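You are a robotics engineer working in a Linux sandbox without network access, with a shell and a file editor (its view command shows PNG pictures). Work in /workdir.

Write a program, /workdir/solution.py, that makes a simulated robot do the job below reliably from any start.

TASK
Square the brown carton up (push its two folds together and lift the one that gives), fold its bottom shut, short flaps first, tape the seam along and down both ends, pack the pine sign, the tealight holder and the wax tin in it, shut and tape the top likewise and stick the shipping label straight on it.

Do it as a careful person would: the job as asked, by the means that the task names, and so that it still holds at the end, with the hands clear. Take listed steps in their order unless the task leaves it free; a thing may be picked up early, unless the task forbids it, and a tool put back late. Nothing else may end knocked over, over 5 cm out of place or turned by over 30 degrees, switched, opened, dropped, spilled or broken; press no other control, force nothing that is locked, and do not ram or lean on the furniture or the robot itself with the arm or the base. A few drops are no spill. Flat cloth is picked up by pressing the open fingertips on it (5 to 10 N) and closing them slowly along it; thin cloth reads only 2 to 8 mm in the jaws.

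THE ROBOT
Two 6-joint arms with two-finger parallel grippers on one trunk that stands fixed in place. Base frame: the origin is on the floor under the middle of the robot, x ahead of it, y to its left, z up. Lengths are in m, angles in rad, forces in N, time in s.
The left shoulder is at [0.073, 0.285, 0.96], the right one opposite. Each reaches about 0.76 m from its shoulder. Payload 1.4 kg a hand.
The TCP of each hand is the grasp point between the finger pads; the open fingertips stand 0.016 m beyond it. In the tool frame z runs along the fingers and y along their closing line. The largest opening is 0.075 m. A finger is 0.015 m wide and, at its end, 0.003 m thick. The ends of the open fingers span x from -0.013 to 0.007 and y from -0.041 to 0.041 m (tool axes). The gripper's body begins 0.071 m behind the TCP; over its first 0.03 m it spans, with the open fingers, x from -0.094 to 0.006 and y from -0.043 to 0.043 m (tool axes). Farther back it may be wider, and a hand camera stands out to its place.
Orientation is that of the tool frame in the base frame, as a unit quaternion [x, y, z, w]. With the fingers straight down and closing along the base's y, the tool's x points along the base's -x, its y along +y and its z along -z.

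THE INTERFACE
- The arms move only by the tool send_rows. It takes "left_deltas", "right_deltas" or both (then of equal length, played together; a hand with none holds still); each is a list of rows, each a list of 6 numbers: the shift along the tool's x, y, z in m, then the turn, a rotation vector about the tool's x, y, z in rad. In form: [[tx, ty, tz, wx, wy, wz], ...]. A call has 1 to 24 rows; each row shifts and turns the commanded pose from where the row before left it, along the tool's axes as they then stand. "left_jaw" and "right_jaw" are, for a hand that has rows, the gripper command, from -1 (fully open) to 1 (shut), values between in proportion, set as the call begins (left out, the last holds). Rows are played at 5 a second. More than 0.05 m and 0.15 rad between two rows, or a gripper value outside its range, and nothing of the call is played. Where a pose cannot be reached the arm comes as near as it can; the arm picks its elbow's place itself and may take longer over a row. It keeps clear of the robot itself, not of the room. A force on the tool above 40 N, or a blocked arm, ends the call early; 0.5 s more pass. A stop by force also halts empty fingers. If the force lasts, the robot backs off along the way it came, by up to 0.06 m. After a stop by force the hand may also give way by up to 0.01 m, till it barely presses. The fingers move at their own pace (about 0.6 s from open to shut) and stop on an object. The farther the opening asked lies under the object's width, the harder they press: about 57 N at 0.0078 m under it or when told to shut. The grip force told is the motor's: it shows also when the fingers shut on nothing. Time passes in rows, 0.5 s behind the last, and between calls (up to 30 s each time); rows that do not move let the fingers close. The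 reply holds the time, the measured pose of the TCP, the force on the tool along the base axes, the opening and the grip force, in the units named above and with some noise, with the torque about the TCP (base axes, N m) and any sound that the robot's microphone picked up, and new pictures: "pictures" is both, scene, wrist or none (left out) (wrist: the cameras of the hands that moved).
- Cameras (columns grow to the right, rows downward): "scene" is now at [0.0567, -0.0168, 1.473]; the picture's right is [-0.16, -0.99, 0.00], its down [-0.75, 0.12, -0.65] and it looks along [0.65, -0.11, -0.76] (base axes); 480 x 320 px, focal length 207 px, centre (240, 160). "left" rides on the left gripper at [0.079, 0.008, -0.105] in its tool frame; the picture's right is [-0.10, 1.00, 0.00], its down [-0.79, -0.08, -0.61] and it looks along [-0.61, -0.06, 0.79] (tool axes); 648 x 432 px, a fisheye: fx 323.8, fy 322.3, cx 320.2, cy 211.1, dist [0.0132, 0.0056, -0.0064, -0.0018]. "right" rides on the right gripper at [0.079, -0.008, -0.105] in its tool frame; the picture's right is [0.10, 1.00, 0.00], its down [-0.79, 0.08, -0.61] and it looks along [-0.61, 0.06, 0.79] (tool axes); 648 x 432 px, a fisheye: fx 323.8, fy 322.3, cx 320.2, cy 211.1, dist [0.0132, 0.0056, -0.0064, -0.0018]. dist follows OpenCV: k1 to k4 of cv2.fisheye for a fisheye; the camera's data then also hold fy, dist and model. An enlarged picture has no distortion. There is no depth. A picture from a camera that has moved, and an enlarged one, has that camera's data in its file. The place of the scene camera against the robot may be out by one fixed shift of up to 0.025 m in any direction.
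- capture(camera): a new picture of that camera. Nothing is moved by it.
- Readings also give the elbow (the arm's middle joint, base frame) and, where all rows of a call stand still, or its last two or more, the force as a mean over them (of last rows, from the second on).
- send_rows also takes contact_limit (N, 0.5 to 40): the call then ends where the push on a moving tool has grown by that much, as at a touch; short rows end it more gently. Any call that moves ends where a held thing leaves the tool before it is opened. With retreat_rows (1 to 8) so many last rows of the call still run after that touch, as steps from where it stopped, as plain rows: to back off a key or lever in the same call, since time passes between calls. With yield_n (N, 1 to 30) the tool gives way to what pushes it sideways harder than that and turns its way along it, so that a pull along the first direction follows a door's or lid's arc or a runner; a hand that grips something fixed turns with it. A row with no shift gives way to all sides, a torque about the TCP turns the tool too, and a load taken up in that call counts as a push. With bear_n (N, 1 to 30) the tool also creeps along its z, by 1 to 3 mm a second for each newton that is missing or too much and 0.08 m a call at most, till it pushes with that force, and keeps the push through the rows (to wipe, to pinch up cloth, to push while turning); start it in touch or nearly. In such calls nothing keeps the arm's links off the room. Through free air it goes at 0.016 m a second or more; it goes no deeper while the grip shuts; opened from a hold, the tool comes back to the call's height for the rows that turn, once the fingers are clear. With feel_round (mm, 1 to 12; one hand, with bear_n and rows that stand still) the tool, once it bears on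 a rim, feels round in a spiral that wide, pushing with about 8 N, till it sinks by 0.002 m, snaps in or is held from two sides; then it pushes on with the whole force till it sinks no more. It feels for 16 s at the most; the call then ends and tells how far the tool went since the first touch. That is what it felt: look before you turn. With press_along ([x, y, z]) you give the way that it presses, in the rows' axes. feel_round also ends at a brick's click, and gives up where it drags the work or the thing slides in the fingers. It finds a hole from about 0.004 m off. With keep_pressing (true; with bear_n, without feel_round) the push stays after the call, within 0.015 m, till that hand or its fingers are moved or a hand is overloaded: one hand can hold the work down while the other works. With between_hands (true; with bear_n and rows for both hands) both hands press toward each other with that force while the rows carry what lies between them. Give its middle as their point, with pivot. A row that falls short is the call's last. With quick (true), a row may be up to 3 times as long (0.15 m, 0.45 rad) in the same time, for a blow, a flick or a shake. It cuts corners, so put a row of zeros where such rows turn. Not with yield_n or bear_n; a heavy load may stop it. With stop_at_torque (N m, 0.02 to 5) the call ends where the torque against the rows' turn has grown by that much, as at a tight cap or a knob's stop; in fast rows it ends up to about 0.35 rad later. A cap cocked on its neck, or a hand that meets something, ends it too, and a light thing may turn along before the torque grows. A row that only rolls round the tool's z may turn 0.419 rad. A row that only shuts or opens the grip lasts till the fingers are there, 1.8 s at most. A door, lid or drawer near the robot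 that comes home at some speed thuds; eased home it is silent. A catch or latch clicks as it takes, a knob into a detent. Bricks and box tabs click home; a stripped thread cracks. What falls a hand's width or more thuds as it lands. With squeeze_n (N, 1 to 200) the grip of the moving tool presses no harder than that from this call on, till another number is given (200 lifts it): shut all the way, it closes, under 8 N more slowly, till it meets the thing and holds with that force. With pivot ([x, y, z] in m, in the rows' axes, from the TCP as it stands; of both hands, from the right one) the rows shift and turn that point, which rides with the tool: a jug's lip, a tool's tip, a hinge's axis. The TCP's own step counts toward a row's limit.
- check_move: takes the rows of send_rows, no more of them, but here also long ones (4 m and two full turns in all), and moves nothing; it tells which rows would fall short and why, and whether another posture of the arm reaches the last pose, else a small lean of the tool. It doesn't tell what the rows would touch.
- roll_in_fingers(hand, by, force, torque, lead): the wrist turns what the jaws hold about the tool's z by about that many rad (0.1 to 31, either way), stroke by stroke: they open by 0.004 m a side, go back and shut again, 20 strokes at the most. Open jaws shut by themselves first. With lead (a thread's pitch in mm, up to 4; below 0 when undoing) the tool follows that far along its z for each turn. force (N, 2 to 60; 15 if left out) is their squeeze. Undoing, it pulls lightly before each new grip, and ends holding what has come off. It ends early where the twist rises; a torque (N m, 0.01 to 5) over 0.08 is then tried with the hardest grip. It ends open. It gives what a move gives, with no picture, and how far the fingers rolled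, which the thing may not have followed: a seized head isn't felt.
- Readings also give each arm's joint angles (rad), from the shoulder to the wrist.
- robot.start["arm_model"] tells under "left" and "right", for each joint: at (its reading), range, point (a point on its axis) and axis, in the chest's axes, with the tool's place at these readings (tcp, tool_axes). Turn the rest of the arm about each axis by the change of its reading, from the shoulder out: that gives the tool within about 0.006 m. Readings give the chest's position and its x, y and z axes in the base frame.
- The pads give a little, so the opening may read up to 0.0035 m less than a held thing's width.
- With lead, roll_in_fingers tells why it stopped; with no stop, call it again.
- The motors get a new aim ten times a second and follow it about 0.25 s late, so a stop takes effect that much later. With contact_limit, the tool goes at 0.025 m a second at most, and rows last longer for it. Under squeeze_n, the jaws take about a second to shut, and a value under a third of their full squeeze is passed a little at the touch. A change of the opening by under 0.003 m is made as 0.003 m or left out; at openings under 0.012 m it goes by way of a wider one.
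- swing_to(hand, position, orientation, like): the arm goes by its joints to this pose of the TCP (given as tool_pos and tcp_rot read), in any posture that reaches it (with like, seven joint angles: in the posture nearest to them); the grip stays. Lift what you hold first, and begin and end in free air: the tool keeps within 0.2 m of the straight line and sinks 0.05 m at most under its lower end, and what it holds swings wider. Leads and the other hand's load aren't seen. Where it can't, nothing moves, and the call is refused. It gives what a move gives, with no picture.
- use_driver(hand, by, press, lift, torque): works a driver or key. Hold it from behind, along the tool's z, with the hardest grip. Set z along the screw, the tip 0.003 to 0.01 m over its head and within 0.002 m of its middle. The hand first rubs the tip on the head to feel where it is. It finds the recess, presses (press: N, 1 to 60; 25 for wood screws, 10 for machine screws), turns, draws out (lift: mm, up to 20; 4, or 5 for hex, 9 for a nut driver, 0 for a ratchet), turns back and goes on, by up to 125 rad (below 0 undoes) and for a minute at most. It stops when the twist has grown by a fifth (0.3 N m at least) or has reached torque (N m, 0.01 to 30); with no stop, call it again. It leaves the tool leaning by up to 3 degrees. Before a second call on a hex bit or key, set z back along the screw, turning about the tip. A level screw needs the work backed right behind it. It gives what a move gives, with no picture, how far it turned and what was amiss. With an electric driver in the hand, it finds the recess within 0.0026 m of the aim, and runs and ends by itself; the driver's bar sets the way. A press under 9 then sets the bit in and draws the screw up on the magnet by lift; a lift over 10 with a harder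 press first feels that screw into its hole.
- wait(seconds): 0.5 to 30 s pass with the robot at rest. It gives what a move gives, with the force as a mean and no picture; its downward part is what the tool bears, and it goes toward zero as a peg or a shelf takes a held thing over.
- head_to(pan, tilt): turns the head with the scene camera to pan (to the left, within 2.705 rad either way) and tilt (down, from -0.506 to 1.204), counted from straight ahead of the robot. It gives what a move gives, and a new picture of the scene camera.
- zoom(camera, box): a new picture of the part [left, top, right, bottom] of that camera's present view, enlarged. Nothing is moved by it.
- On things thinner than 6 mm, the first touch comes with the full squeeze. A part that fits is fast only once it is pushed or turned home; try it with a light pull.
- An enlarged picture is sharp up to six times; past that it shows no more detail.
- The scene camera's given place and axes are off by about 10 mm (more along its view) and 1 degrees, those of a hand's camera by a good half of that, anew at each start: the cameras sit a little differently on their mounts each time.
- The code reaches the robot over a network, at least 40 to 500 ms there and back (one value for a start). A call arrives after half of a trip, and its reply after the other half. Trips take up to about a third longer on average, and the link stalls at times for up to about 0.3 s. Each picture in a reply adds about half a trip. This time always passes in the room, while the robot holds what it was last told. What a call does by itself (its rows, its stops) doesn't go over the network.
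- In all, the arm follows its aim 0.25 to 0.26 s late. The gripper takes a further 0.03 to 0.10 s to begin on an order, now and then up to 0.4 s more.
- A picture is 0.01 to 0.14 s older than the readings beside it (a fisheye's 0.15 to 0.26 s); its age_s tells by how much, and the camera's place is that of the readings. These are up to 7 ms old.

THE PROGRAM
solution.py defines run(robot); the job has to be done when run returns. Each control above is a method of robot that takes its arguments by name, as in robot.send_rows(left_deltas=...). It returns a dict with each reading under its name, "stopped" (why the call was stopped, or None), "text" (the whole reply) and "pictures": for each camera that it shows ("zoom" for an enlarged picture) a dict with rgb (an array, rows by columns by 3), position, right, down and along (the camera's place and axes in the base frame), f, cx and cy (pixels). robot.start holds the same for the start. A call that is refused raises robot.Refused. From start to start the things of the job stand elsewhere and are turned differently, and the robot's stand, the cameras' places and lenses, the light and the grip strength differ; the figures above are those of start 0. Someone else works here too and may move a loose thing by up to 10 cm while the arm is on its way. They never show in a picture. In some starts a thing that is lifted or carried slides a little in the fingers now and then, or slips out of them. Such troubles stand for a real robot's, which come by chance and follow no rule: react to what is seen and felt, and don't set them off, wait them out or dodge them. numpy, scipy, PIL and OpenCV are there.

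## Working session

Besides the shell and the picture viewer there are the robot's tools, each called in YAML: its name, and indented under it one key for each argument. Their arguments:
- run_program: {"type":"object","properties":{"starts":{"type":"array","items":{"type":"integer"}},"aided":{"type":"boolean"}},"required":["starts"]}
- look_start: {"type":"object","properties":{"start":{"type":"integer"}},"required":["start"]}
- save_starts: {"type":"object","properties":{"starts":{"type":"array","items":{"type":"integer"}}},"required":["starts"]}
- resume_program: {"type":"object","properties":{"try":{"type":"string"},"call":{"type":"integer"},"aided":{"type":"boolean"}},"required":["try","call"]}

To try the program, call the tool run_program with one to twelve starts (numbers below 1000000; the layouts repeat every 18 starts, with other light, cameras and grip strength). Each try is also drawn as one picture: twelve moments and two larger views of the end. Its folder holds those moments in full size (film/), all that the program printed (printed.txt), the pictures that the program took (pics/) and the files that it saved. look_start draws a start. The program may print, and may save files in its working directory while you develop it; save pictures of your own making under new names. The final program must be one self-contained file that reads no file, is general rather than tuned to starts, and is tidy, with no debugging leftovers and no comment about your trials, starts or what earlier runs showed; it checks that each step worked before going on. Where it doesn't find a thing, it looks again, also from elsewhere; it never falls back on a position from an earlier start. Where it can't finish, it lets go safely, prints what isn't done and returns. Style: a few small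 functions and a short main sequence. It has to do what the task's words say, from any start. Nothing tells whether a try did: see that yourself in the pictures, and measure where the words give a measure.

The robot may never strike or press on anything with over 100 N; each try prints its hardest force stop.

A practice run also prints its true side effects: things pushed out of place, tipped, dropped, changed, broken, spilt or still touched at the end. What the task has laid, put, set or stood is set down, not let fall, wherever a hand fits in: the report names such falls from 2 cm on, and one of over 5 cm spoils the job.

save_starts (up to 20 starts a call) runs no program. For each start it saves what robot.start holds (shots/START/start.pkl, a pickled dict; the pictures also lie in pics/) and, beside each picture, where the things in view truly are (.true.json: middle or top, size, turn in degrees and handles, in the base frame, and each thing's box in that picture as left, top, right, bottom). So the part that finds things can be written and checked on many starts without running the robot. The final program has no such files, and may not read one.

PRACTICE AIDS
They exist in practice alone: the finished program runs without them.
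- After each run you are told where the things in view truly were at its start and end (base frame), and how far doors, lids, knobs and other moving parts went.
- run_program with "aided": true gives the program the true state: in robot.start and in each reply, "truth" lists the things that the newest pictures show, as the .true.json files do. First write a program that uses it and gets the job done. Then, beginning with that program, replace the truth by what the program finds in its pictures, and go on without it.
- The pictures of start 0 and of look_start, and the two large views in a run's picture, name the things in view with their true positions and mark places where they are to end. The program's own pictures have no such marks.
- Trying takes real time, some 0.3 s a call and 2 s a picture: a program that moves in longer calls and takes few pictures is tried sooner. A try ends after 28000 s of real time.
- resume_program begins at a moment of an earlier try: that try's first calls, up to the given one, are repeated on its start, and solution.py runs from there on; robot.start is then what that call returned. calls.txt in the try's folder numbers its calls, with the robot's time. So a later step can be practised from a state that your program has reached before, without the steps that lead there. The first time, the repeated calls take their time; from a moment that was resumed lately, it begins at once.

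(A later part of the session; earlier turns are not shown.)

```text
truly, parts that move: brown carton back bottom flap turns from 90 (shut) to 0 (open) degrees: 0 at the start, -9.3 to 90.7 on the way, 90 at the end; brown carton back wall turns from 90 (shut) to 0 (open) degrees: 178 at the start, 45 to 178 on the way, 90.2 at the end; brown carton back top flap turns from 90 (shut) to 0 (open) degrees: 0 at the start, 0 to 90.8 on the way, 90.3 at the end; brown carton front bottom flap turns from 90 (shut) to 0 (open) degrees: 0 at the start, -2.5 to 90.7 on the way, 90 at the end; brown carton left bottom flap turns from 90 (shut) to 0 (open) degrees: 0 at the start, -44.7 to 172 on the way, 89.7 at the end; brown carton left wall turns from 90 (shut) to 0 (open) degrees: 2 at the start, 2 to 135 on the way, 89.8 at the end; brown carton front top flap turns from 90 (shut) to 0 (open) degrees: 0 at the start, -2.5 to 90.8 on the way, 90.3 at the end; brown carton left top flap turns from 90 (shut) to 0 (open) degrees: 0 at the start, -68.9 to 172 on the way, 92.7 at the end
#496 T seal>play>play: the arm was stopped: stopped in row 3 (left hand): the held thing left the tool; the commanded pose is now the
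#557 T seal>run_strip: the tape does not take hold
FAILED step 13 #558

start 130: the program ran to its end; ended at 624 s after 327 calls; force stops 1, the hardest at 40 N; side effects: tape gun is still touched; picture: runs/200_start130/film.png
truly, at the start (base frame, m): pine sign middle [0.517, -0.491, 0.764], turned -33.0 degrees; brown carton inside top [0.453, -0.12, 0.818], turned -94.0 degrees; tealight holder middle [0.49, -0.618, 0.775], turned -39.0 degrees; wax tin middle [0.409, -0.562, 0.769], turned -35.0 degrees; shipping label middle [0.588, 0.34, 0.83], turned -95.0 degrees; brown carton left bottom flap middle [0.415, -0.087, 0.748], turned to 0.0 degrees (shut 90.0, open 0.0); brown carton front bottom flap middle [0.409, -0.117, 0.742], turned to 0.0 degrees (shut 90.0, open 0.0); brown carton left wall middle [0.499, -0.093, 0.748], turned to 2.0 degrees (shut 90.0, open 0.0); brown carton back bottom flap middle [0.399, -0.266, 0.751], turned to 0.0 degrees (shut 90.0, open 0.0); red tape gun middle [0.504, 0.207, 0.784], turned -5.0 degrees; brown carton left top flap middle [0.584, -0.099, 0.748], turned to 0.0 degrees (shut 90.0, open 0.0); red work board middle [0.477, -0.548, 0.747], turned -35.0 degrees; brown carton back wall middle [0.487, -0.272, 0.751], turned to 178.0 degrees (shut 90.0, open 0.0); black work board middle [0.516, 0.274, 0.747], turned -95.0 degrees
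truly, at the end (base frame, m): brown carton middle [0.394, 0.02, 0.866], turned -123.0 degrees; pine sign middle [0.517, -0.491, 0.764], turned -33.0 degrees; brown carton inside top [0.459, -0.021, 0.911], turned -123.0 degrees; wax tin middle [0.409, -0.562, 0.769], turned -35.0 degrees; shipping label middle [0.588, 0.34, 0.83], turned -95.0 degrees; red tape gun middle [0.522, 0.059, 1.19], turned -127.0 degrees; brown carton right bottom flap middle [0.421, -0.08, 0.908], turned to 97.4 degrees (shut 90.0, open 0.0); brown carton right wall middle [0.401, -0.112, 0.866], turned to 89.3 degrees (shut 90.0, open 0.0); brown carton front bottom flap middle [0.42, 0.004, 0.94], turned to 53.5 degrees (shut 90.0, open 0.0); brown carton back bottom flap middle [0.497, -0.047, 0.94], turned to 53.4 degrees (shut 90.0, open 0.0); brown carton back wall middle [0.523, -0.064, 0.866], turned to 90.7 degrees (shut 90.0, open 0.0); brown carton left bottom flap middle [0.495, 0.036, 0.911], turned to 92.9 degrees (shut 90.0, open 0.0); brown carton right top flap middle [0.401, -0.112, 0.782], turned to 0.0 degrees (shut 90.0, open 0.0); brown carton front top flap middle [0.394, 0.02, 0.778], turned to 0.3 degrees (shut 90.0, open 0.0); brown carton left wall middle [0.516, 0.068, 0.866], turned to 89.3 degrees (shut 90.0, open 0.0); brown carton back top flap middle [0.522, -0.063, 0.778], turned to 1.5 degrees (shut 90.0, open 0.0)
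truly, parts that move: brown carton left bottom flap turns from 90 (shut) to 0 (open) degrees: 0 at the start, -44.6 to 172 on the way, 92.9 at the end; brown carton front bottom flap turns from 90 (shut) to 0 (open) degrees: 0 at the start, -1.4 to 90.7 on the way, 53.5 at the end; brown carton left wall turns from 90 (shut) to 0 (open) degrees: 2 at the start, 2 to 135 on the way, 89.3 at the end; brown carton back bottom flap turns from 90 (shut) to 0 (open) degrees: 0 at the start, -12.7 to 90.6 on the way, 53.4 at the end; brown carton left top flap turns from 90 (shut) to 0 (open) degrees: 0 at the start, 0 to 0 on the way, 0 at the end; brown carton back wall turns from 90 (shut) to 0 (open) degrees: 178 at the start, 45 to 178 on the way, 90.7 at the end; brown carton front top flap turns from 90 (shut) to 0 (open) degrees: 0 at the start, -0.5 to 6.7 on the way, 0.3 at the end; brown carton back top flap turns from 90 (shut) to 0 (open) degrees: 0 at the start, -0.9 to 2.6 on the way, 1.5 at the end
#115 T move_gun>put_gun>set_down>play>play: the arm was stopped: stopped in row 4 (left hand): the force on the tool passed its limit at 40 N (the reading
#248 T seal>shut_long_flaps>tow>carton>find_carton: the carton is not found
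#325 T seal: the tack does not hold
FAILED step 6 #326

start 131: the program ran to its end; ended at 1225 s after 653 calls; force stops 0; side effects: none; picture: runs/200_start131/film.png
truly, at the start (base frame, m): brown carton middle [0.445, 0.056, 0.742], turned -104.0 degrees; pine sign middle [0.377, -0.387, 0.764], turned 84.0 degrees; brown carton inside top [0.402, 0.066, 0.818], turned -104.0 degrees; tealight holder middle [0.502, -0.354, 0.775], turned 78.0 degrees; wax tin middle [0.489, -0.451, 0.769], turned 82.0 degrees; shipping label middle [0.571, 0.445, 0.83], turned -85.0 degrees; brown carton back bottom flap middle [0.323, -0.069, 0.751], turned to 0.0 degrees (shut 90.0, open 0.0); brown carton back wall middle [0.41, -0.09, 0.751], turned to 178.0 degrees (shut 90.0, open 0.0); brown carton back top flap middle [0.496, -0.111, 0.751], turned to 0.0 degrees (shut 90.0, open 0.0); black work board middle [0.512, 0.368, 0.747], turned -85.0 degrees; red tape gun middle [0.511, 0.3, 0.784], turned 5.0 degrees; brown carton front bottom flap middle [0.359, 0.077, 0.742], turned to 0.0 degrees (shut 90.0, open 0.0); brown carton left bottom flap middle [0.369, 0.105, 0.748], turned to 0.0 degrees (shut 90.0, open 0.0); label feeder middle [0.597, 0.447, 0.792], turned -85.0 degrees; brown carton left wall middle [0.452, 0.085, 0.748], turned to 2.0 degrees (shut 90.0, open 0.0); brown carton front top flap middle [0.531, 0.035, 0.742], turned to 0.0 degrees (shut 90.0, open 0.0)
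truly, at the end (base frame, m): brown carton middle [0.451, -0.007, 0.792], turned -118.0 degrees; shipping label middle [0.357, 0.036, 0.845], turned 151.0 degrees; red work board middle [0.446, -0.396, 0.747], turned 82.0 degrees; black work board middle [0.512, 0.368, 0.747], turned -85.0 degrees; red tape gun middle [0.522, 0.298, 0.784], turned 6.0 degrees
truly, parts that move: brown carton back bottom flap turns from 90 (shut) to 0 (open) degrees: 0 at the start, -11.8 to 90.5 on the way, 90 at the end; brown carton back wall turns from 90 (shut) to 0 (open) degrees: 178 at the start, 45 to 178 on the way, 89 at the end; brown carton back top flap turns from 90 (shut) to 0 (open) degrees: 0 at the start, -1.6 to 90.7 on the way, 90.3 at the end; brown carton front bottom flap turns from 90 (shut) to 0 (open) degrees: 0 at the start, 0 to 90.7 on the way, 90 at the end; brown carton left bottom flap turns from 90 (shut) to 0 (open) degrees: 0 at the start, -44.8 to 172 on the way, 89.7 at the end; brown carton left wall turns from 90 (shut) to 0 (open) degrees: 2 at the start, 2 to 135 on the way, 91 at the end; brown carton front top flap turns from 90 (shut) to 0 (open) degrees: 0 at the start, -2.3 to 90.6 on the way, 90.6 at the end; brown carton left top flap turns from 90 (shut) to 0 (open) degrees: 0 at the start, -69.5 to 172 on the way, 93.5 at the end
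DONE to step 16 #652

start 132: the program ran to its end; ended at 1590 s after 916 calls; force stops 0; side effects: none; picture: runs/200_start132/film.png
truly, at the start (base frame, m): pine sign middle [0.512, -0.523, 0.764], turned -168.0 degrees; brown carton inside top [0.466, 0.028, 0.818], turned -107.0 degrees; tealight holder middle [0.442, -0.414, 0.775], turned -174.0 degrees; wax tin middle [0.538, -0.396, 0.769], turned -170.0 degrees; shipping label middle [0.646, 0.452, 0.83], turned -87.0 degrees; brown carton back bottom flap middle [0.38, -0.102, 0.751], turned to 0.0 degrees (shut 90.0, open 0.0); brown carton back wall middle [0.464, -0.128, 0.751], turned to 178.0 degrees (shut 90.0, open 0.0); brown carton left bottom flap middle [0.437, 0.069, 0.748], turned to 0.0 degrees (shut 90.0, open 0.0); brown carton front bottom flap middle [0.424, 0.041, 0.742], turned to 0.0 degrees (shut 90.0, open 0.0); brown carton back top flap middle [0.549, -0.155, 0.751], turned to 0.0 degrees (shut 90.0, open 0.0); brown carton left wall middle [0.518, 0.044, 0.748], turned to 2.0 degrees (shut 90.0, open 0.0); brown carton front top flap middle [0.594, -0.011, 0.742], turned to 0.0 degrees (shut 90.0, open 0.0); brown carton left top flap middle [0.599, 0.019, 0.748], turned to 0.0 degrees (shut 90.0, open 0.0); red work board middle [0.5, -0.454, 0.747], turned -170.0 degrees
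truly, at the end (base frame, m): brown carton middle [0.475, 0.023, 0.792], turned -97.0 degrees; shipping label middle [0.367, 0.032, 0.845], turned 171.0 degrees; red work board middle [0.5, -0.454, 0.747], turned -170.0 degrees
truly, parts that move: brown carton back bottom flap turns from 90 (shut) to 0 (open) degrees: 0 at the start, -8.3 to 90.5 on the way, 90.1 at the end; brown carton back wall turns from 90 (shut) to 0 (open) degrees: 178 at the start, 45 to 178 on the way, 88.9 at the end; brown carton left bottom flap turns from 90 (shut) to 0 (open) degrees: 0 at the start, -44.1 to 172 on the way, 89.8 at the end; brown carton front bottom flap turns from 90 (shut) to 0 (open) degrees: 0 at the start, 0 to 90.6 on the way, 90.1 at the end; brown carton back top flap turns from 90 (shut) to 0 (open) degrees: 0 at the start, -7.6 to 90.8 on the way, 90.3 at the end; brown carton left wall turns from 90 (shut) to 0 (open) degrees: 2 at the start, 2 to 135 on the way, 91.1 at the end; brown carton front top flap turns from 90 (shut) to 0 (open) degrees: 0 at the start, -4.6 to 90.6 on the way, 90.6 at the end; brown carton left top flap turns from 90 (shut) to 0 (open) degrees: 0 at the start, -69.5 to 172 on the way, 93.3 at the end
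#384 T seal>shut_long_flaps: the long flaps are not creased
DONE to step 16 #915

start 133: the program ran to its end; ended at 1312 s after 621 calls; force stops 0; side effects: tape gun is still touched; order carton front top is still touched; picture: runs/200_start133/film.png
truly, at the start (base frame, m): pine sign middle [0.495, -0.566, 0.764], turned 175.0 degrees; brown carton inside top [0.409, -0.025, 0.818], turned -86.0 degrees; tealight holder middle [0.461, -0.44, 0.775], turned 169.0 degrees; wax tin middle [0.558, -0.453, 0.769], turned 173.0 degrees; shipping label middle [0.563, 0.333, 0.83], turned -93.0 degrees; brown carton back bottom flap middle [0.375, -0.177, 0.751], turned to 0.0 degrees (shut 90.0, open 0.0); brown carton left bottom flap middle [0.367, 0.003, 0.748], turned to 0.0 degrees (shut 90.0, open 0.0); brown carton front bottom flap middle [0.365, -0.028, 0.742], turned to 0.0 degrees (shut 90.0, open 0.0); brown carton back wall middle [0.464, -0.171, 0.751], turned to 178.0 degrees (shut 90.0, open 0.0); brown carton left wall middle [0.452, 0.008, 0.748], turned to 2.0 degrees (shut 90.0, open 0.0); red tape gun middle [0.484, 0.197, 0.784], turned -3.0 degrees; brown carton back top flap middle [0.553, -0.166, 0.751], turned to 0.0 degrees (shut 90.0, open 0.0); brown carton left top flap middle [0.537, 0.014, 0.748], turned to 0.0 degrees (shut 90.0, open 0.0); black work board middle [0.494, 0.264, 0.747], turned -93.0 degrees; red work board middle [0.504, -0.496, 0.747], turned 173.0 degrees
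truly, at the end (base frame, m): brown carton middle [0.488, -0.071, 0.792], turned -118.0 degrees; pine sign middle [0.45, -0.051, 0.757], turned -119.0 degrees; tealight holder middle [0.385, -0.02, 0.764], turned -123.0 degrees; wax tin middle [0.446, -0.049, 0.78], turned 162.0 degrees; shipping label middle [0.563, 0.333, 0.83], turned -93.0 degrees; brown carton front top flap middle [0.455, -0.053, 0.843], turned to 90.3 degrees (shut 90.0, open 0.0); brown carton right top flap middle [0.388, -0.096, 0.835], turned to 95.9 degrees (shut 90.0, open 0.0); red tape gun middle [0.344, -0.179, 1.048], turned -109.0 degrees; brown carton back top flap middle [0.386, -0.018, 0.843], turned to 90.3 degrees (shut 90.0, open 0.0); brown carton right wall middle [0.37, -0.129, 0.792], turned to 89.4 degrees (shut 90.0, open 0.0); brown carton left top flap middle [0.453, 0.025, 0.838], turned to 92.3 degrees (shut 90.0, open 0.0); brown carton front bottom flap middle [0.455, -0.053, 0.742], turned to 90.0 degrees (shut 90.0, open 0.0); brown carton back wall middle [0.352, 0.001, 0.793], turned to 90.6 degrees (shut 90.0, open 0.0); brown carton back bottom flap middle [0.386, -0.017, 0.742], turned to 89.9 degrees (shut 90.0, open 0.0); brown carton left bottom flap middle [0.453, 0.025, 0.746], turned to 89.7 degrees (shut 90.0, open 0.0); brown carton left wall middle [0.471, 0.059, 0.793], turned to 89.4 degrees (shut 90.0, open 0.0)
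truly, parts that move: brown carton back bottom flap turns from 90 (shut) to 0 (open) degrees: 0 at the start, -12.3 to 90.6 on the way, 89.9 at the end; brown carton left bottom flap turns from 90 (shut) to 0 (open) degrees: 0 at the start, -44.2 to 172 on the way, 89.7 at the end; brown carton front bottom flap turns from 90 (shut) to 0 (open) degrees: 0 at the start, 0 to 90.7 on the way, 90 at the end; brown carton back wall turns from 90 (shut) to 0 (open) degrees: 178 at the start, 45 to 178 on the way, 90.6 at the end; brown carton left wall turns from 90 (shut) to 0 (open) degrees: 2 at the start, 2 to 135 on the way, 89.4 at the end; brown carton back top flap turns from 90 (shut) to 0 (open) degrees: 0 at the start, -0.9 to 90.7 on the way, 90.3 at the end; brown carton left top flap turns from 90 (shut) to 0 (open) degrees: 0 at the start, -69.4 to 169.4 on the way, 92.3 at the end; brown carton front top flap turns from 90 (shut) to 0 (open) degrees: 0 at the start, -6.8 to 90.8 on the way, 90.3 at the end
#291 T seal>run_strip><genexpr>>take_hold>roll>play>play: the arm was stopped: stopped in row 4 (left hand): the arm was blocked; the commanded pose is now the measured
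#577 T seal>run_strip>roll>play>play: the arm was stopped: out of reach
#619 T seal>run_strip>roll>play>play: the arm was stopped: out of reach
FAILED step 13 #620

start 134: the program ran to its end; ended at 870 s after 403 calls; force stops 1, the hardest at 40 N; side effects: none; picture: runs/200_start134/film.png
truly, at the start (base frame, m): pine sign middle [0.448, -0.312, 0.764], turned 32.0 degrees; brown carton inside top [0.312, 0.089, 0.818], turned -88.0 degrees; tealight holder middle [0.552, -0.391, 0.775], turned 26.0 degrees; wax tin middle [0.467, -0.44, 0.769], turned 30.0 degrees; shipping label middle [0.481, 0.473, 0.83], turned -90.0 degrees; brown carton left bottom flap middle [0.271, 0.118, 0.748], turned to 0.0 degrees (shut 90.0, open 0.0); brown carton left wall middle [0.356, 0.121, 0.748], turned to 2.0 degrees (shut 90.0, open 0.0); brown carton front bottom flap middle [0.268, 0.087, 0.742], turned to 0.0 degrees (shut 90.0, open 0.0); brown carton left top flap middle [0.441, 0.124, 0.748], turned to 0.0 degrees (shut 90.0, open 0.0); brown carton front top flap middle [0.446, 0.094, 0.742], turned to 0.0 degrees (shut 90.0, open 0.0); brown carton back wall middle [0.363, -0.059, 0.751], turned to 178.0 degrees (shut 90.0, open 0.0); brown carton back bottom flap middle [0.274, -0.062, 0.751], turned to 0.0 degrees (shut 90.0, open 0.0); red tape gun middle [0.409, 0.334, 0.784], turned 0.0 degrees; brown carton right bottom flap middle [0.279, -0.092, 0.744], turned to -0.0 degrees (shut 90.0, open 0.0); brown carton right wall middle [0.364, -0.089, 0.744], turned to 2.0 degrees (shut 90.0, open 0.0); brown carton back top flap middle [0.451, -0.056, 0.751], turned to 0.0 degrees (shut 90.0, open 0.0)
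truly, at the end (base frame, m): brown carton middle [0.317, 0.071, 0.866], turned -124.0 degrees; pine sign middle [0.448, -0.314, 0.764], turned 32.0 degrees; brown carton inside top [0.381, 0.029, 0.911], turned -124.0 degrees; tealight holder middle [0.552, -0.392, 0.775], turned 26.0 degrees; wax tin middle [0.467, -0.441, 0.769], turned 30.0 degrees; shipping label middle [0.481, 0.473, 0.83], turned -90.0 degrees; red tape gun middle [0.326, 0.442, 0.784], turned -69.0 degrees; black work board middle [0.416, 0.401, 0.747], turned -90.0 degrees; label feeder middle [0.507, 0.473, 0.792], turned -90.0 degrees; red work board middle [0.483, -0.374, 0.747], turned 30.0 degrees; brown carton left wall middle [0.439, 0.116, 0.866], turned to 88.2 degrees (shut 90.0, open 0.0)
truly, parts that move: brown carton left bottom flap turns from 90 (shut) to 0 (open) degrees: 0 at the start, -44.4 to 172 on the way, 94.9 at the end; brown carton left wall turns from 90 (shut) to 0 (open) degrees: 2 at the start, 2 to 135 on the way, 88.2 at the end; brown carton front bottom flap turns from 90 (shut) to 0 (open) degrees: 0 at the start, -0.1 to 90.8 on the way, 87.5 at the end; brown carton left top flap turns from 90 (shut) to 0 (open) degrees: 0 at the start, 0 to 0.4 on the way, 0.4 at the end; brown carton front top flap turns from 90 (shut) to 0 (open) degrees: 0 at the start, -1.2 to 6.2 on the way, 0.3 at the end; brown carton back wall turns from 90 (shut) to 0 (open) degrees: 178 at the start, 45 to 178 on the way, 91.8 at the end; brown carton back bottom flap turns from 90 (shut) to 0 (open) degrees: 0 at the start, -7 to 90.6 on the way, 86.3 at the end; brown carton right bottom flap turns from 90 (shut) to 0 (open) degrees: -0 at the start, -43.2 to 172 on the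 way, 97.7 at the end
#129 T square_up>push_folds>push>play>play: the arm was stopped: stopped in row 8 (left hand): the force on the tool passed its limit at 40 N (the reading
#334 T seal: the strip is not whole
#401 T seal: the strip is not whole
FAILED step 6 #402
```

```bash
cd /workdir; cat dev/l.sh; for s in 122 123; do echo "== $s"; awk '/STEP 13/{p=1} p' runs/200_start$s/log.txt | cut -c1-170; cat runs/200_start$s/defl.txt | tail -8; done
```

```text
# l.sh run start from-pattern [n]
f=/workdir/runs/$1_start$2/log.txt; echo "== $2"; sed -n "/$3/,\$p" $f | grep -v "^level\|gun err\|tips\| span \|^Trouble" | sed 's/np.float64//g; s/the commanded pose.*//' | cut -c1-170 | awk '{k=$0; sub(/^ *[0-9]+ #[0-9]+ /,"",k); if(k!=p) print; p=k}' | head -${4:-40}
== 122
 887 #466 STEP 13 shutting and taping the top
 887 #467 BOX 3 (0.354 -0.082) y2 a90[ 4 -4 86 97] TRUE 3 (0.355 -0.083) y2 a91[ 1 -3 93 98]
 887 #467 > shut_long_flaps
 887 #468 BOX 3 (0.354 -0.082) y2 a90[ 4 -4 84 97] TRUE 3 (0.355 -0.083) y2 a91[ 1 -3 93 98]
 887 #468 > tow
 906 #475 BOX 3 (0.354 -0.082) y2 a90[ 4 -4 85 96] TRUE 3 (0.355 -0.083) y2 a91[ 1 -3 93 98]
 912 #479 BOX 3 (0.359 -0.015) y-28 a90[ 4 -4 85 96] TRUE 3 (0.360 -0.017) y-27 a91[ 1 -1 93 97]
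 913 #481 BOX 3 (0.358 -0.012) y-29 a90[ 4 -4 85 96] TRUE 3 (0.360 -0.014) y-29 a91[ 1  0 93 97]
 916 #484 BOX 3 (0.358 -0.013) y-29 a90[ 4 -2 96 93]
 916 #484 > crease_long_flap
 934 #493 BOX 3 (0.361 -0.015) y-29 a90[49  8 99 94] TRUE 3 (0.361 -0.015) y-29 a91[47  9 93 97]
 934 #493 > crease_long_flap
 934 #494 BOX 3 (0.361 -0.015) y-29 a90[49  8 99 94] TRUE 3 (0.361 -0.015) y-29 a91[47  9 93 97]
 940 #496 BOX 3 (0.361 -0.015) y-29 a90[49  8 99 94] TRUE 3 (0.361 -0.015) y-29 a92[47  9 93 97]
 948 #501 BOX 3 (0.361 -0.015) y-29 a90[48 47 99 92] TRUE 3 (0.362 -0.016) y-29 a91[47 47 93 97]
 958 #504 BOX 3 (0.361 -0.015) y-29 a90[48 47 99 92] TRUE 3 (0.362 -0.016) y-29 a91[47 47 93 97]
 960 #506 BOX 3 (0.362 -0.014) y-29 a90[48 47 99 92] TRUE 3 (0.362 -0.015) y-29 a91[47 47 93 97]
 967 #511 BOX 3 (0.362 -0.014) y-28 a90[87 93 90 90] TRUE 3 (0.363 -0.016) y-28 a91[90 90 94 97]
 967 #511 > pick_gun
 974 #515 pick held up -1
 979 #519 BOX 3 (0.362 -0.015) y-28 a90[87 93 90 91] TRUE 3 (0.363 -0.016) y-28 a91[90 91 94 97]
 986 #522 held gun off [ 3.  1. -0.] [-0. -1.  0.] true [-1. -2.  3.]
 986 #522 > tack
     #524 heard: rip
     #525 heard: rip
     #526 heard: snap
 999 #528 BOX 3 (0.365 -0.011) y-28 a90[87 93 90 91] TRUE 3 (0.366 -0.013) y-28 a92[90 91 95 98]
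 999 #529 BOX 3 (0.366 -0.011) y-28 a90[90 90 90 90] TRUE 3 (0.366 -0.013) y-28 a92[90 91 95 98]
1012 #534 held gun off [-10.   2.  -1.] [1. 2. 1.] true [-11.   2.   1.]
1012 #534 > run_strip
     #537 heard: rip
     #538 heard: rip
     #539 heard: rip
     #542 heard: rip
     #543 heard: rip
     #544 heard: rip
     #545 heard: rip, rip
1037 #547 BOX 3 (0.366 -0.011) y-28 a90[90 90 90 90] TRUE 3 (0.366 -0.013) y-28 a92[90 90 94 97]
     #552 heard: rip
     #553 heard: rip
     #554 heard: snap, rip, snap, rip, snap
STRIP True
1066 #559 down 22 held up 11 F(-6 3 17)
     #562 left hand  row 1 (row 1: the arm would meet the robot's body; short by 0.012 m and 0.0 rad)
Trouble shutting and taping the top: the arm was stopped: stopped in row 1 (left hand): the arm was blocked (arm near the robot's body); the commanded pose is now the mea
#562 T seal>put_gun>set_down>play>play: the arm was stopped: stopped in row 1 (left hand): the arm was blocked (arm near the robot's body); the comman
1069 #563 > let_go
Trouble shutting and taping the top: the tape gun is not found
#574 T take_stock>gun>gun: the tape gun is not found
FAILED step 13 #575
540 roll left 42 0.15 1.0 8.7 [ 0.   -0.08 -0.   -0.04 -0.02 -0.05]
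541 roll left 50 0.19 0.0 9.2 [ 0.01 -0.07  0.01 -0.1  -0.03 -0.06]
549 run_strip right 58 0.21 14.0 16.7 [ 0.02  0.07  0.04 -0.05 -0.2   0.02]
552 roll left 35 0.21 6.0 3.7 [-0.01  0.01  0.03  0.01 -0.13 -0.11]
553 roll left 33 0.21 6.0 3.5 [-0.01  0.02  0.02  0.01 -0.12 -0.12]
555 roll left 43 0.11 0.0 8.6 [ 0.01 -0.05 -0.04 -0.03 -0.02 -0.01]
559 set_down left 49 0.22 0.0 18.2 [ 0.01  0.05  0.03 -0.01  0.21  0.01]
560 set_down left 41 0.23 0.0 9.5 [ 0.02  0.02 -0.01  0.01  0.22 -0.  ]
== 123
1013 #455 STEP 13 shutting and taping the top
1013 #456 > shut_long_flaps
1013 #457 > tow
1042 #468 BOX 3 (0.348 -0.023) y-28 a90[ 2 -3 93 96]
1046 #471 BOX 3 (0.348 -0.024) y-28 a90[ 3  0 97 93]
1046 #471 > crease_long_flap
1067 #480 BOX 3 (0.344 -0.022) y-30 a90[48 12 96 93]
1067 #480 > crease_long_flap
1082 #488 BOX 3 (0.344 -0.022) y-30 a90[48 48 99 92]
1104 #498 BOX 3 (0.344 -0.021) y-30 a90[86 91 90 90] TRUE 3 (0.342 -0.023) y-29 a91[91 90 96 98]
1104 #498 > pick_gun
     #502 left hand  row 3 (row 3: the arm would meet the robot's body; short by 0.012 m and 0.0 rad)
1112 #502 pick held up 44
1118 #506 BOX 3 (0.344 -0.022) y-30 a90[86 91 90 90] TRUE 3 (0.342 -0.023) y-29 a91[91 90 96 98]
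1127 #510 held gun off [-6. -5. -4.] [-0. -1. -3.] true [ 13.  -0. -16.]
1127 #510 > tack
     #512 heard: rip
     #513 heard: rip
     #514 heard: rip, snap
1142 #516 BOX 3 (0.344 -0.022) y-30 a90[86 92 90 90] TRUE 3 (0.342 -0.023) y-29 a91[91 90 97 98]
1142 #517 BOX 3 (0.344 -0.021) y-29 a90[90 90 90 90] TRUE 3 (0.342 -0.023) y-29 a91[91 90 97 98]
1156 #522 held gun off [-12.   3.  -4.] [ 0.  1. -2.] true [ -6.   8. -13.]
1156 #522 > run_strip
Trouble shutting and taping the top: the arm was stopped: stopped in row 5 (left hand): the held thing left the tool; the commanded pose is now the measured one
#525 T seal>run_strip><genexpr>>take_hold>roll>play>play: the arm was stopped: stopped in row 5 (left hand): the held thing left the tool; the commanded pose is now the
1164 #526 > let_go
Trouble shutting and taping the top: the tape gun is not found
#537 T take_stock>gun>gun: the tape gun is not found
FAILED step 13 #538
513 tack left 41 0.15 7.0 5.6 [0.01 0.03 0.01 0.11 0.01 0.08]
514 tack left 41 0.12 0.0 10.7 [ 0.01  0.   -0.06 -0.06 -0.03 -0.02]
520 seal right 76 0.25 14.0 20.9 [ 0.01  0.07  0.07 -0.05 -0.24  0.  ]
521 seal left 58 0.21 0.0 10.9 [ 0.   -0.   -0.06 -0.13  0.03 -0.03]
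524 roll left 36 0.12 0.0 7.7 [-0.   -0.01 -0.04 -0.07  0.05  0.02]
527 let_go right 55 0.22 0.0 5.1 [ 0.02  0.01  0.06 -0.07 -0.22  0.02]
529 withdraw right 64 0.28 0.0 5.8 [ 0.05 -0.04  0.13 -0.2  -0.26  0.17]
532 travel right 52 0.29 0.0 5.6 [ 0.1  -0.25  0.04  0.   -0.19  0.07]
```

```bash
cd /workdir && cat src/g_flaps.py src/d_head.py
```

```text
# ---------------------------------------------------------------- the flaps


def taping_yaw(site):
    """The carton is taped turned to the right so that the arms pass each other: the more so, the farther right it stands."""
    return np.interp(site[1], [-0.04, 0.02], [-32, -27.5])


def on_flap(box, flap, angle, reach, out=0.0):
    """A point on a flap's outer face with the flap folded in by angle, the way to its free edge, and its normal."""
    side = 1 if flap in (NEAR, RIGHT_END) else -1
    if flap in (NEAR, FAR):
        inward, hinge = side * box.across, LONG_HINGE * UP - side * HALF_WIDTH * box.across
    else:
        inward, hinge = side * yawed(box.skew - 90) @ box.along, SHORT_HINGE * UP - side * HALF_LENGTH * box.along
    edgeward, normal = cos(angle) * UP + sin(angle) * inward, sin(angle) * UP - cos(angle) * inward
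    return box.middle + hinge - CARD / 2 * inward + reach * edgeward + (0.002 + out) * normal, edgeward, normal


def ease_short_flaps(arms, eyes, foot, bends):
    """Pinch both short flaps, bring the carton to a place by them, lean it over if it is askew, and bend their
    stiff creases outward: pushed in unbent, they would fold the carton flat again."""
    def pinch(hand, box, angle, height=0.0):
        point, edgeward, normal = on_flap(box, LEFT_END if hand == 'left' else RIGHT_END, angle, 0.047, -0.002)
        across = SIDE[hand] * np.cross(normal, edgeward)
        edgeward = cos(max(angle, 0)) * edgeward + sin(max(angle, 0)) * normal
        return Pose(point + height * edgeward, frame(sin(ahead) * across - cos(ahead) * edgeward, -across))

    def hands(box, angle=None, height=0.0):
        return {hand: pinch(hand, box, box.flaps[flap] if angle is None else angle, height) for hand, flap in (('left', LEFT_END), ('right', RIGHT_END))}

    ahead = np.interp(max(eyes.carton().foot[0], foot[0]), [0.33, 0.45], [18, 35])
    box = approach(arms, eyes.carton_place, lambda box: hands(box, None, 0.055), opening=0.05)
    arms.reach(**hands(box))
    arms.grip(left=0, right=0)
    expect(all(0.0005 < arms.gap(hand) < 0.008 for hand in SIDE), 'a short flap is not between the fingers')
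    way = [box._replace(foot=box.foot + k * (foot - box.foot), yaw=(1 - k) * box.yaw, skew=box.skew + k * (90 - box.skew)) for k in (0.33, 0.67, 1)]
    arms.move(step=0.012, **in_step(*map(hands, way)))
    if box.skew < 86:
        for leans, rest in (((14, 28, 42, 55), 6), ((42, 28, 14, 0), 0)):
            arms.move(step=0.008, rest=rest, **in_step(*(hands(way[-1]._replace(yaw=-lean / 2, skew=90 + lean)) for lean in leans)))
    arms.move(step=0.006, rest=2, **in_step(*(hands(way[-1], angle, -0.004) for angle in np.linspace(0, bends[0], 5))))
    arms.move(step=0.008, rest=1, **in_step(*(hands(way[-1], angle) for angle in np.linspace(*bends, 5))))
    arms.grip(left=0.03, right=0.03)
    arms.move(step=0.015, **hands(way[-1], bends[1], 0.06))
    eyes.foresee(foot=foot, yaw=0, skew=90, flaps=(*box.flaps[:2], min(bends[1], 0), min(bends[1], 0)))


def ease_bottom(arms, eyes):
    ease_short_flaps(arms, eyes, eyes.site, (-45, -6))


def fold_short_flaps(arms, eyes):
    """Bend both short flaps right down into the carton, so that they stay down when let go.
    The first push is brisk and made with spread fingers, so that the carton does not slip out sideways."""
    def finger(hand, box, angle, force=0.0, out=0.0):
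        point, _, normal = on_flap(box, LEFT_END if hand == 'left' else RIGHT_END, angle, np.interp(angle, [0, 60, 150], [0.062, 0.055, 0.045]), out)
        tilt = np.interp(angle, [0, 60, 90, 135, 150, 180], [29, 41, 50, 58, 64, 89])
        return touching(point, normal, leaning(hand, box._replace(yaw=box.yaw + box.skew - 90), tilt, 90), force)

    def hands(box, *how):
        return {hand: finger(hand, box, *how) for hand in SIDE}

    for enough in (88, 86, 76, 70):
        box = eyes.carton()
        start = min(box.flaps[LEFT_END], box.flaps[RIGHT_END])
        if start > enough:
            return
        if abs(box.skew - 90) > 6 and max(box.flaps) < 30:
            arms.withdraw(*SIDE, by=0.06)
            arms.park()
            ease_bottom(arms, eyes)
            continue
        start = min(start, 45)
        box = approach(arms, eyes.carton_place, lambda box: hands(box, start, 0, 0.025), opening=0.06)
        arms.reach(**hands(box, start, 0, 0.004))
        eyes.or_else = [box]
        box = box._replace(yaw=box.yaw + (box.skew - 90) / 2, skew=90)
        arms.move(step=0.045, **in_step(hands(box, (start + 62) / 2, 2.4), hands(box, 62, 4.5)))
        arms.move(step=0.01, opening=0, **in_step(*(hands(box, a, 3) for a in range(75, 151, 15))))
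        for hand in SIDE:
            arms.move(step=0.01, rest=2, **{hand: [finger(hand, box, a, 4) for a in (165, 178)]})
            arms.move(step=0.012, **{hand: [finger(hand, box, a, 3) for a in (165, 150)]})
        arms.move(step=0.015, **in_step(*(hands(box, a) for a in (135, 120, 105, 90, 75)), hands(box, 45, 0, 0.035)))
        eyes.foresee(yaw=box.yaw, skew=90, flaps=(0, 0, 97, 97))
    raise Trouble('the short flaps do not stay down')


def on_seam(hand, box, along, across, force=0.0, height=0.0, toward=90):
    point = box.top + along * box.along + across * box.across + height * UP
    return Pose(point, leaning(hand, box, 45, toward), -force * UP, np.array([0.003, 0, 0.016]))


def tow(arms, eyes, foot, yaw):
    """Pinch the standing carton's far flap and slide the carton by it to a place."""
    def pinch(box, force=ZERO, lift=0.0):
        point = on_flap(box, FAR, angle, 0.058 + lift, -0.002)[0] - 0.045 * box.along
        return Pose(point, turn(box.along, -angle) @ leaning('right', box, tilt, 90), force, ZERO)

    arms.park()
    angle, tilt = eyes.carton().flaps[FAR], np.interp(max(eyes.box.foot[0], foot[0]), [0.37, 0.45], [42, 28])
    held = box = approach(arms, eyes.carton_place, lambda box: dict(right=pinch(box, lift=0.045)), opening=0.05)
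    arms.reach(right=pinch(box))
    arms.grip(right=0)
    expect(0.0005 < arms.gap('right') < 0.008, 'the far flap is not between the fingers')
    for _ in range(3):
        held = held._replace(foot=held.foot + foot - box.foot, yaw=held.yaw + yaw - box.yaw)
        arms.move(step=0.012, rest=1, right=pinch(held, -2 * UP))
        box = eyes.carton(stiff=True, foot=foot, yaw=yaw)
        if norm(box.foot - foot) < 0.01 and abs(box.yaw - yaw) < 3:
            break
    arms.move(rest=3, opening=0.03, right=pinch(held))
    arms.move(step=0.015, right=pinch(held, lift=0.055))


def creasing(box, flap, done=0.0, share=0.0, out=0.0, height=0.0):
    """One hand on a long flap that is folded by the fraction done. The other props the light carton against it:
    the right one by the springy far flap, the left one at the near wall."""
    def finger(hand, point, toward, force):
        return Pose(point + height * UP, leaning(hand, box, 42, toward), force, np.array([0, 0, 0.016]))

    def bending(hand, flap, bend):
        angle = box.flaps[flap] + bend
        point, _, normal = on_flap(box, flap, angle, np.interp(angle, [0, 45], [0.06, 0.054]), out + 0.004 * cos(angle) ** 2)
        return finger(hand, point, 45 + angle / 4 if hand == 'left' else 88, -share * min(bend / 5, 7) * normal)

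    bend = done * (90 - box.flaps[flap])
    if flap == NEAR:
        return dict(left=bending('left', NEAR, bend), right=bending('right', FAR, np.interp(done, [0, 0.4, 0.57, 1], [0, 33, 30, 8])))
    right = bending('right', FAR, bend)
    return dict(left=finger('left', on_flap(box, NEAR, 0, -0.014, out + 0.002)[0], 65, right.force * [-1, -1, 0]), right=right)


def crease_long_flap(arms, eyes, flap):
    """Fold a long flap right down; it springs back half way."""
    box = approach(arms, eyes.carton_place, lambda box: creasing(box, flap, 0, 0, 0.025, 0.04), opening=0)
    arms.move(step=0.015, **creasing(box, flap, 0, 0, 0.025))
    arms.reach(**creasing(box, flap, 0, 0, 0.004))
    eyes.or_else = [box]
    arms.move(step=0.02, rest=3, **in_step(*(creasing(box, flap, done, 1) for done in (0.13, 0.26, 0.4, 0.57, 0.72, 0.86, 1))))
    box = box._replace(flaps=(50, 50 if flap == FAR else box.flaps[FAR], *box.flaps[2:]))
    arms.move(step=0.012, **in_step(creasing(box, flap, 0, 0, 0.002), creasing(box, flap, 0, 0, 0.025, 0.03)))
    eyes.foresee(flaps=box.flaps)


def shut_long_flaps(arms, eyes):
    """Crease the long flaps, and hold them shut with the right hand, one finger on each, near the carton's end."""
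    def fingers(box, *how):
        return on_seam('right', box, -0.072, 0, *how)

    yaw = taping_yaw(eyes.site)
    for _ in range(9):
        box = eyes.carton()
        bring, slack = (tow, 1) if box.flaps[FAR] < 30 else (shift, 1.4)
        if norm(box.foot - eyes.site) > 0.025 * slack or not -7 * slack < box.yaw - yaw < 6:
            bring(arms, eyes, eyes.site, yaw + 2)
        elif min(box.flaps[:2]) < 41:
            crease_long_flap(arms, eyes, NEAR if box.flaps[NEAR] < 41 else FAR)
        else:
            arms.park('left')
            box = approach(arms, eyes.carton_place, lambda box: dict(right=fingers(box, 0, 0.075)), opening=0.072)
            arms.reach(right=fingers(box, 0, 0.05))
            arms.move(step=0.008, right=[fingers(box, 2, 0.03), fingers(box, 8, 0.016)])
            arms.move(step=0.008, rest=1, opening=0.044, right=fingers(box, 13))
            arms.trim('right', box.across, box.along)
            arms.move(rest=2, right=fingers(box, 13.5))
            return expect(min(eyes.carton(flaps=SHUT).flaps[:2]) > 75, 'the long flaps are not shut')
    raise Trouble('the long flaps are not creased')


class Eyes:
    """The head camera, and what is known of the things on the table."""

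    def __init__(self, robot, arms):
        self.robot, self.arms, self.things = robot, arms, arms.things
        self.mount, self.whole, self.site, self.fed_label, self.label_side = np.zeros(6), None, None, None, None
        self.box, self.or_else, self.lying_gun, self.gun_places = Carton(on_table([0.4, 0]), 0, LYING, FLAT), [], None, {}

    def hidden(self, with_load=True):
        return np.vstack([self.arms.body(hand)[:None if with_load else BODY_BALLS] for hand in SIDE])

    def overview(self):
        self.whole = View(self.robot.head_to(pan=0, tilt=1.0)['pictures']['scene'], self.mount, None, self.hidden())
        return self.whole

    def look(self, point, size, with_load=True):
        """An enlarged picture that reaches size up and down from a point."""
        half = min(160, size * self.whole.focal / ((point - self.whole.eye) @ self.whole.axes[:, 2])) * np.array([1.5, 1])
        middle = np.clip(self.whole.project(point), half, [480, 320] - half)
        reply = self.robot.zoom(camera='scene', box=[int(v) for v in (*(middle - half), *(middle + half))])
        hidden = self.hidden(with_load)
        return View(reply['pictures']['zoom'], self.mount, self.whole, hidden[norm(hidden[:, :3] - self.whole.eye) < norm(point - self.whole.eye) + size / 2])

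    def board(self, name, size, colour, near, swing):
        middle = self.whole.peak(colour, BOARD, 0.22, near, (0.28, 0.32))
        view, shape = self.look(middle, 0.24), slab(size, TABLE)
        x = fit(view, shape, colour, [*middle[:2], 0], 0.08, swing)
        if view.quality(shape(x), colour)[1] > 0.08:
            self.things[name] = standing(x, size, TABLE)
        expect(name in self.things, f'the {name} is not found')
        return view, shape, x

    def take_stock(self):
        """Find everything anew; gives the sights that the camera can be checked by."""
        self.overview()
        sights = [self.board('black board', BLACK_BOARD, 'black', (0.5, 0.38), 30),
                  self.board('red board', RED_BOARD, 'maroon', (0.45, -0.4), 90),
                  self.find_carton(self.whole.peak('card', TABLE + 0.03, 0.25, (0.42, 0), (0.25, 0.4)))]
        middle, board = self.box.middle, self.things['black board']
        self.things['feeder'] = Block(board.middle + board.axes @ [0.083, 0.072, 0.045], board.axes, np.array([0.069, 0.06, 0.0375]))
        self.things['leaflet'] = leaflet(fit(self.whole, leaflet_shape, 'grey', [middle[0] + 0.2, middle[1], 0], 0.13, 5))
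        self.gun()
        return sights

    def survey(self):
        """Find the things, and how the camera sits: by the things' sizes and by the robot's own plate."""
        self.mount[0] -= plate_offset(self.overview())
        self.mount = calibrate(self.take_stock() + [(self.whole, plate_shape, ZERO)], self.mount)
        self.take_stock()

    def gauge_arms(self):
        """The arms are not quite where they read. Find their faults from how their cameras and the head see the leaflet."""
        arms, sheet = self.arms, self.things['leaflet']
        head = self.look(sheet.middle - 0.1 * sheet.axes[:, 0], 0.2)
        sheet = leaflet(head.refine(leaflet_shape, [*(sheet.middle - sheet.axes @ [0.1, 0, 0.154])[:2], yaw_of(sheet.axes[:, 0])], [0.01, 0.01, 3]))
        head_marks, shots = marks(head.picture['rgb'], head.project, sheet), []
        for hand in SIDE:
            for pose in gauging_poses(arms, hand):
                with contextlib.suppress(Trouble):
                    arms.travel(**{hand: pose})
                    arms.reply = self.robot.wait(seconds=0.5)
                    picture = self.robot.capture(camera=hand)['pictures'][hand]
                    shots.append(hand_shot(hand, arms.angles(hand), picture, head, head_marks, sheet))
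            arms.park(hand)
            expect(sum(shot.hand == hand for shot in shots) >= 7, f'the {hand} hand does not see the leaflet')
        faults, miss = arm_faults(shots, head.eye, sheet)  # DEV print('gauge', len(shots), round(miss, 2), np.degrees(faults[:, :6]).round(1).tolist(), (1000 * faults[:, 6:]).round().tolist())
        expect(miss < 2.5, 'the arms are not gauged')
        self.mount[1] -= faults[:, 7].mean()
        faults[:, 7] -= faults[:, 7].mean()
        for hand, fault in zip(SIDE, faults):
            q = solve(hand, arms.aim(hand).tcp, arms.aim(hand).axes)[0]
            FAULTS[hand] = fault
            arms.arm[hand].aim = Pose(*chain(hand, q)[:2], ZERO, ZERO)

    def foresee(self, **changes):
        self.box = self.box._replace(**changes)
        self.things['carton'] = self.box.block()

    def shows_carton(self, view, box, plainly):
        shown, edges, colour = view.quality(solid(box.faces()), 'card')
        return shown > 0.25 and colour > 0.25 and edges > (0.16 if plainly else max(0.085, 0.04 / colour))

    def carton_place(self):
        """The carton, when only its place can have changed."""
        return self.carton(stiff=True)

    def carton(self, stiff=False, **changes):
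        """The carton, looked for where it should be after the given changes, and then around there."""
        self.foresee(**changes)
        view = self.look(self.box.block().middle, 0.19)
        box = fit_carton(view, self.box, stiff=stiff)
        if np.abs(np.subtract(box.flaps, self.box.flaps)).max() > 25:
            box = fit_carton(view, box._replace(skew=self.box.skew))
        if self.shows_carton(view, box, True):
            self.foresee(**box._asdict())
            self.or_else = []
        else:
            self.find_carton(self.box.middle, box)
        return self.box

    def find_carton(self, middle, *likely):
        """Look for the carton in a wide picture, in each of the ways that it may lie."""
        view, found = self.look(middle, 0.27), list(likely)
        for box in (self.box, *self.or_else):
            for skew in {LYING: (FLAT, 32, 54, 83), BOTTOM_UP: (90, 45)[:1 + (max(box.flaps) < 30)]}.get(box.turns, [90]):
                guess = box._replace(foot=on_table(middle), skew=skew)
                found.append(fit_carton(view, guess._replace(foot=2 * guess.foot - on_table(guess.middle)), 0.11, 40))
            found.append(fit_carton(view, box))
        box = max(found, key=lambda box: view.merit(solid(box.faces()), 'card') * (1.15 if any(box is other for other in likely) else 1))
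        expect(self.shows_carton(view, box, False), 'the carton is not found')
        self.box = box
        self.foresee()
        return view, lambda x: solid(box._replace(foot=on_table(x), yaw=x[2], skew=FLAT).faces()), carton_numbers(box)[:3]

    def good(self, name):
        """One of the goods: looked for where it was, then with the hand out of the way all over the right half of the table."""
        def on_board(point):
            return board.gap(on_table(point) + 0.005 * UP) < 0

        def sought(middle, reach, confined):
            view = self.look(middle, max(reach, 0.11) + 0.05)
            view.ground = view.outline(board.corners([0.02, 0.02, 0.035])) if confined else 1 - view.outline(self.box.corners())
            x = fit(view, good_shape(name, BOARD), colour, [*middle[:2], yaw_of(was.axes[:, 0])], reach, swing)
            foot = BOARD if on_board(x) else TABLE
            x = fit(view, good_shape(name, foot), colour, x, 0.016, min(swing, 5))
            shown, edges, coloured = view.quality(good_shape(name, foot)(x), colour)  # DEV overlay(view, '%s q%.2f %.2f %.2f' % (name, shown, edges, coloured), good_shape(name, foot)(x))
            if shown > 0.3 and edges > (0.17 if confined or reach < 0.02 else 0.24) and coloured > 0.33:
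                self.things[name] = standing(x, GOODS[name], foot)
                return True
            return was is not board and norm(x[:2] - was.middle[:2]) < 0.008 and edges > 0.06 and coloured > 0.33

        board = self.things['red board']
        was, (colour, swing) = self.things.get(name, board), COLOUR_AND_SWING[name]
        if sought(was.middle, 0.11 if on_board(was.middle) else 0.012, on_board(was.middle)):
            return self.things[name]
        for aside in (0.5, 0.12):
            self.arms.park('right', aside=aside)
            if any(sought(board.middle + y * LEFT, 0.2, confined) for y, confined in ((0, True), (0, False), (0.25, False))):
                return self.things[name]
        raise Trouble(f'the {name} is not found')

    def label(self):
        """The label on its feeder; its x points away from the robot."""
        was, shape = self.things.get('label', self.things['feeder']), slab(LABEL, LABEL_HEIGHT)
        view = self.look(was.middle, 0.15)
        x = fit(view, shape, 'white', [*view.peak('white', LABEL_HEIGHT, 0.07, was.middle, (0.11, 0.11))[:2], yaw_of(was.axes[:, 0])], 0.024, 15)
        shown, edges, coloured = view.quality(shape(x), 'white')  # DEV overlay(view, 'label q%.2f %.2f %.2f' % (shown, edges, coloured), shape(x)); print('label', x)
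        expect(shown > 0.3 and edges > 0.15 and coloured > 0.5, 'the label is not found')
        self.things['label'] = standing(x, LABEL, LABEL_HEIGHT)
        self.fed_label = self.fed_label or self.things['label']
        return self.things['label']

    def label_waits(self):
        with contextlib.suppress(Trouble):
            return self.label()

    def held_label(self, tcp, axes):
        """The middle of the hanging label's free end, and the way that it points."""
        view, edge = self.look(tcp + 0.05 * axes[:, 2], 0.11, with_load=False), tcp - 0.004 * axes[:, 2]
        x = np.array([*edge[:2], yaw_of(axes[:, 2]), edge[2], 0, -np.degrees(np.arcsin(axes[2, 2])), 20])
        x = view.search(hanging_label, x, view.paint('white'), 0.02, 10, 0.004)[0]
        x = view.refine(hanging_label, x, [0.01, 0.01, 4, 0.003, 3, 5, 10], (8, 6, 3, 2))
        shown, edges, coloured = view.quality(hanging_label(x), 'white')  # DEV overlay(view, 'held q%.2f %.2f %.2f' % (shown, edges, coloured), hanging_label(x)); print('held label', x, self.th().get('shipping label'))
        expect(edges > 0.15 and coloured > 0.4, 'the label is not seen in the hand')
        start, run = hanging_label(x)[1][-1]
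        return start + run / 2, x[2]

    def stuck_label(self, place):
        """By how much the label that lies near a place on the carton is askew."""
        view, shape = self.look(place, 0.12), slab(LABEL, place[2] - 0.002)
        x = fit(view, shape, 'white', [*place[:2], self.box.yaw + 90], 0.04, 20)  # DEV overlay(view, 'stuck q%.2f %.2f %.2f' % view.quality(shape(x), 'white'), shape(x)); print('stuck', np.round(1000 * (x[:2] - place[:2])), round(x[2] - 90 - self.box.yaw, 1), self.th().get('shipping label'))
        expect(view.quality(shape(x), 'white')[2] > 0.5, 'the label is not on the carton')
        return x[2] - 90 - self.box.yaw

    def foresee_gun(self, gun):
        self.lying_gun, self.things['gun'] = gun, gun.block()

    def gun(self):
        """The lying gun, looked for where it should be and by its red hub."""
        def shape(x):
            return gun_shape(lying_gun(x))

        board = self.things['black board'].middle
        view = self.look(board, 0.22)
        found = [fit(view, shape, 'red', [*view.peak('red', BOARD + 0.055, 0.075, board, (0.28, 0.28))[:2], 0], 0.009, 180)]
        if self.lying_gun:
            known = np.array([*self.lying_gun.hub[:2], yaw_of(self.lying_gun.axes[:, 0])])
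            found += [known, fit(view, shape, 'red', known, 0.012, 5)]
        x = max(found, key=lambda x: view.merit(shape(x), 'red'))
        expect(view.quality(shape(x), 'red')[1] > 0.14, 'the tape gun is not found')
        self.foresee_gun(lying_gun(x))
        return self.lying_gun

    def held_gun(self, guess):
        view = self.look(guess.roller + guess.axes @ [-0.1, 0.03, 0], 0.14, with_load=False)
        gun = fit_held_gun(view, guess, self.arms.where('left', ZERO))
        expect(self.arms.gap('left') > 0.012 and view.quality(gun_shape(gun), 'red')[2] > 0.25, 'the tape gun is not seen in the hand')
        return gun
```

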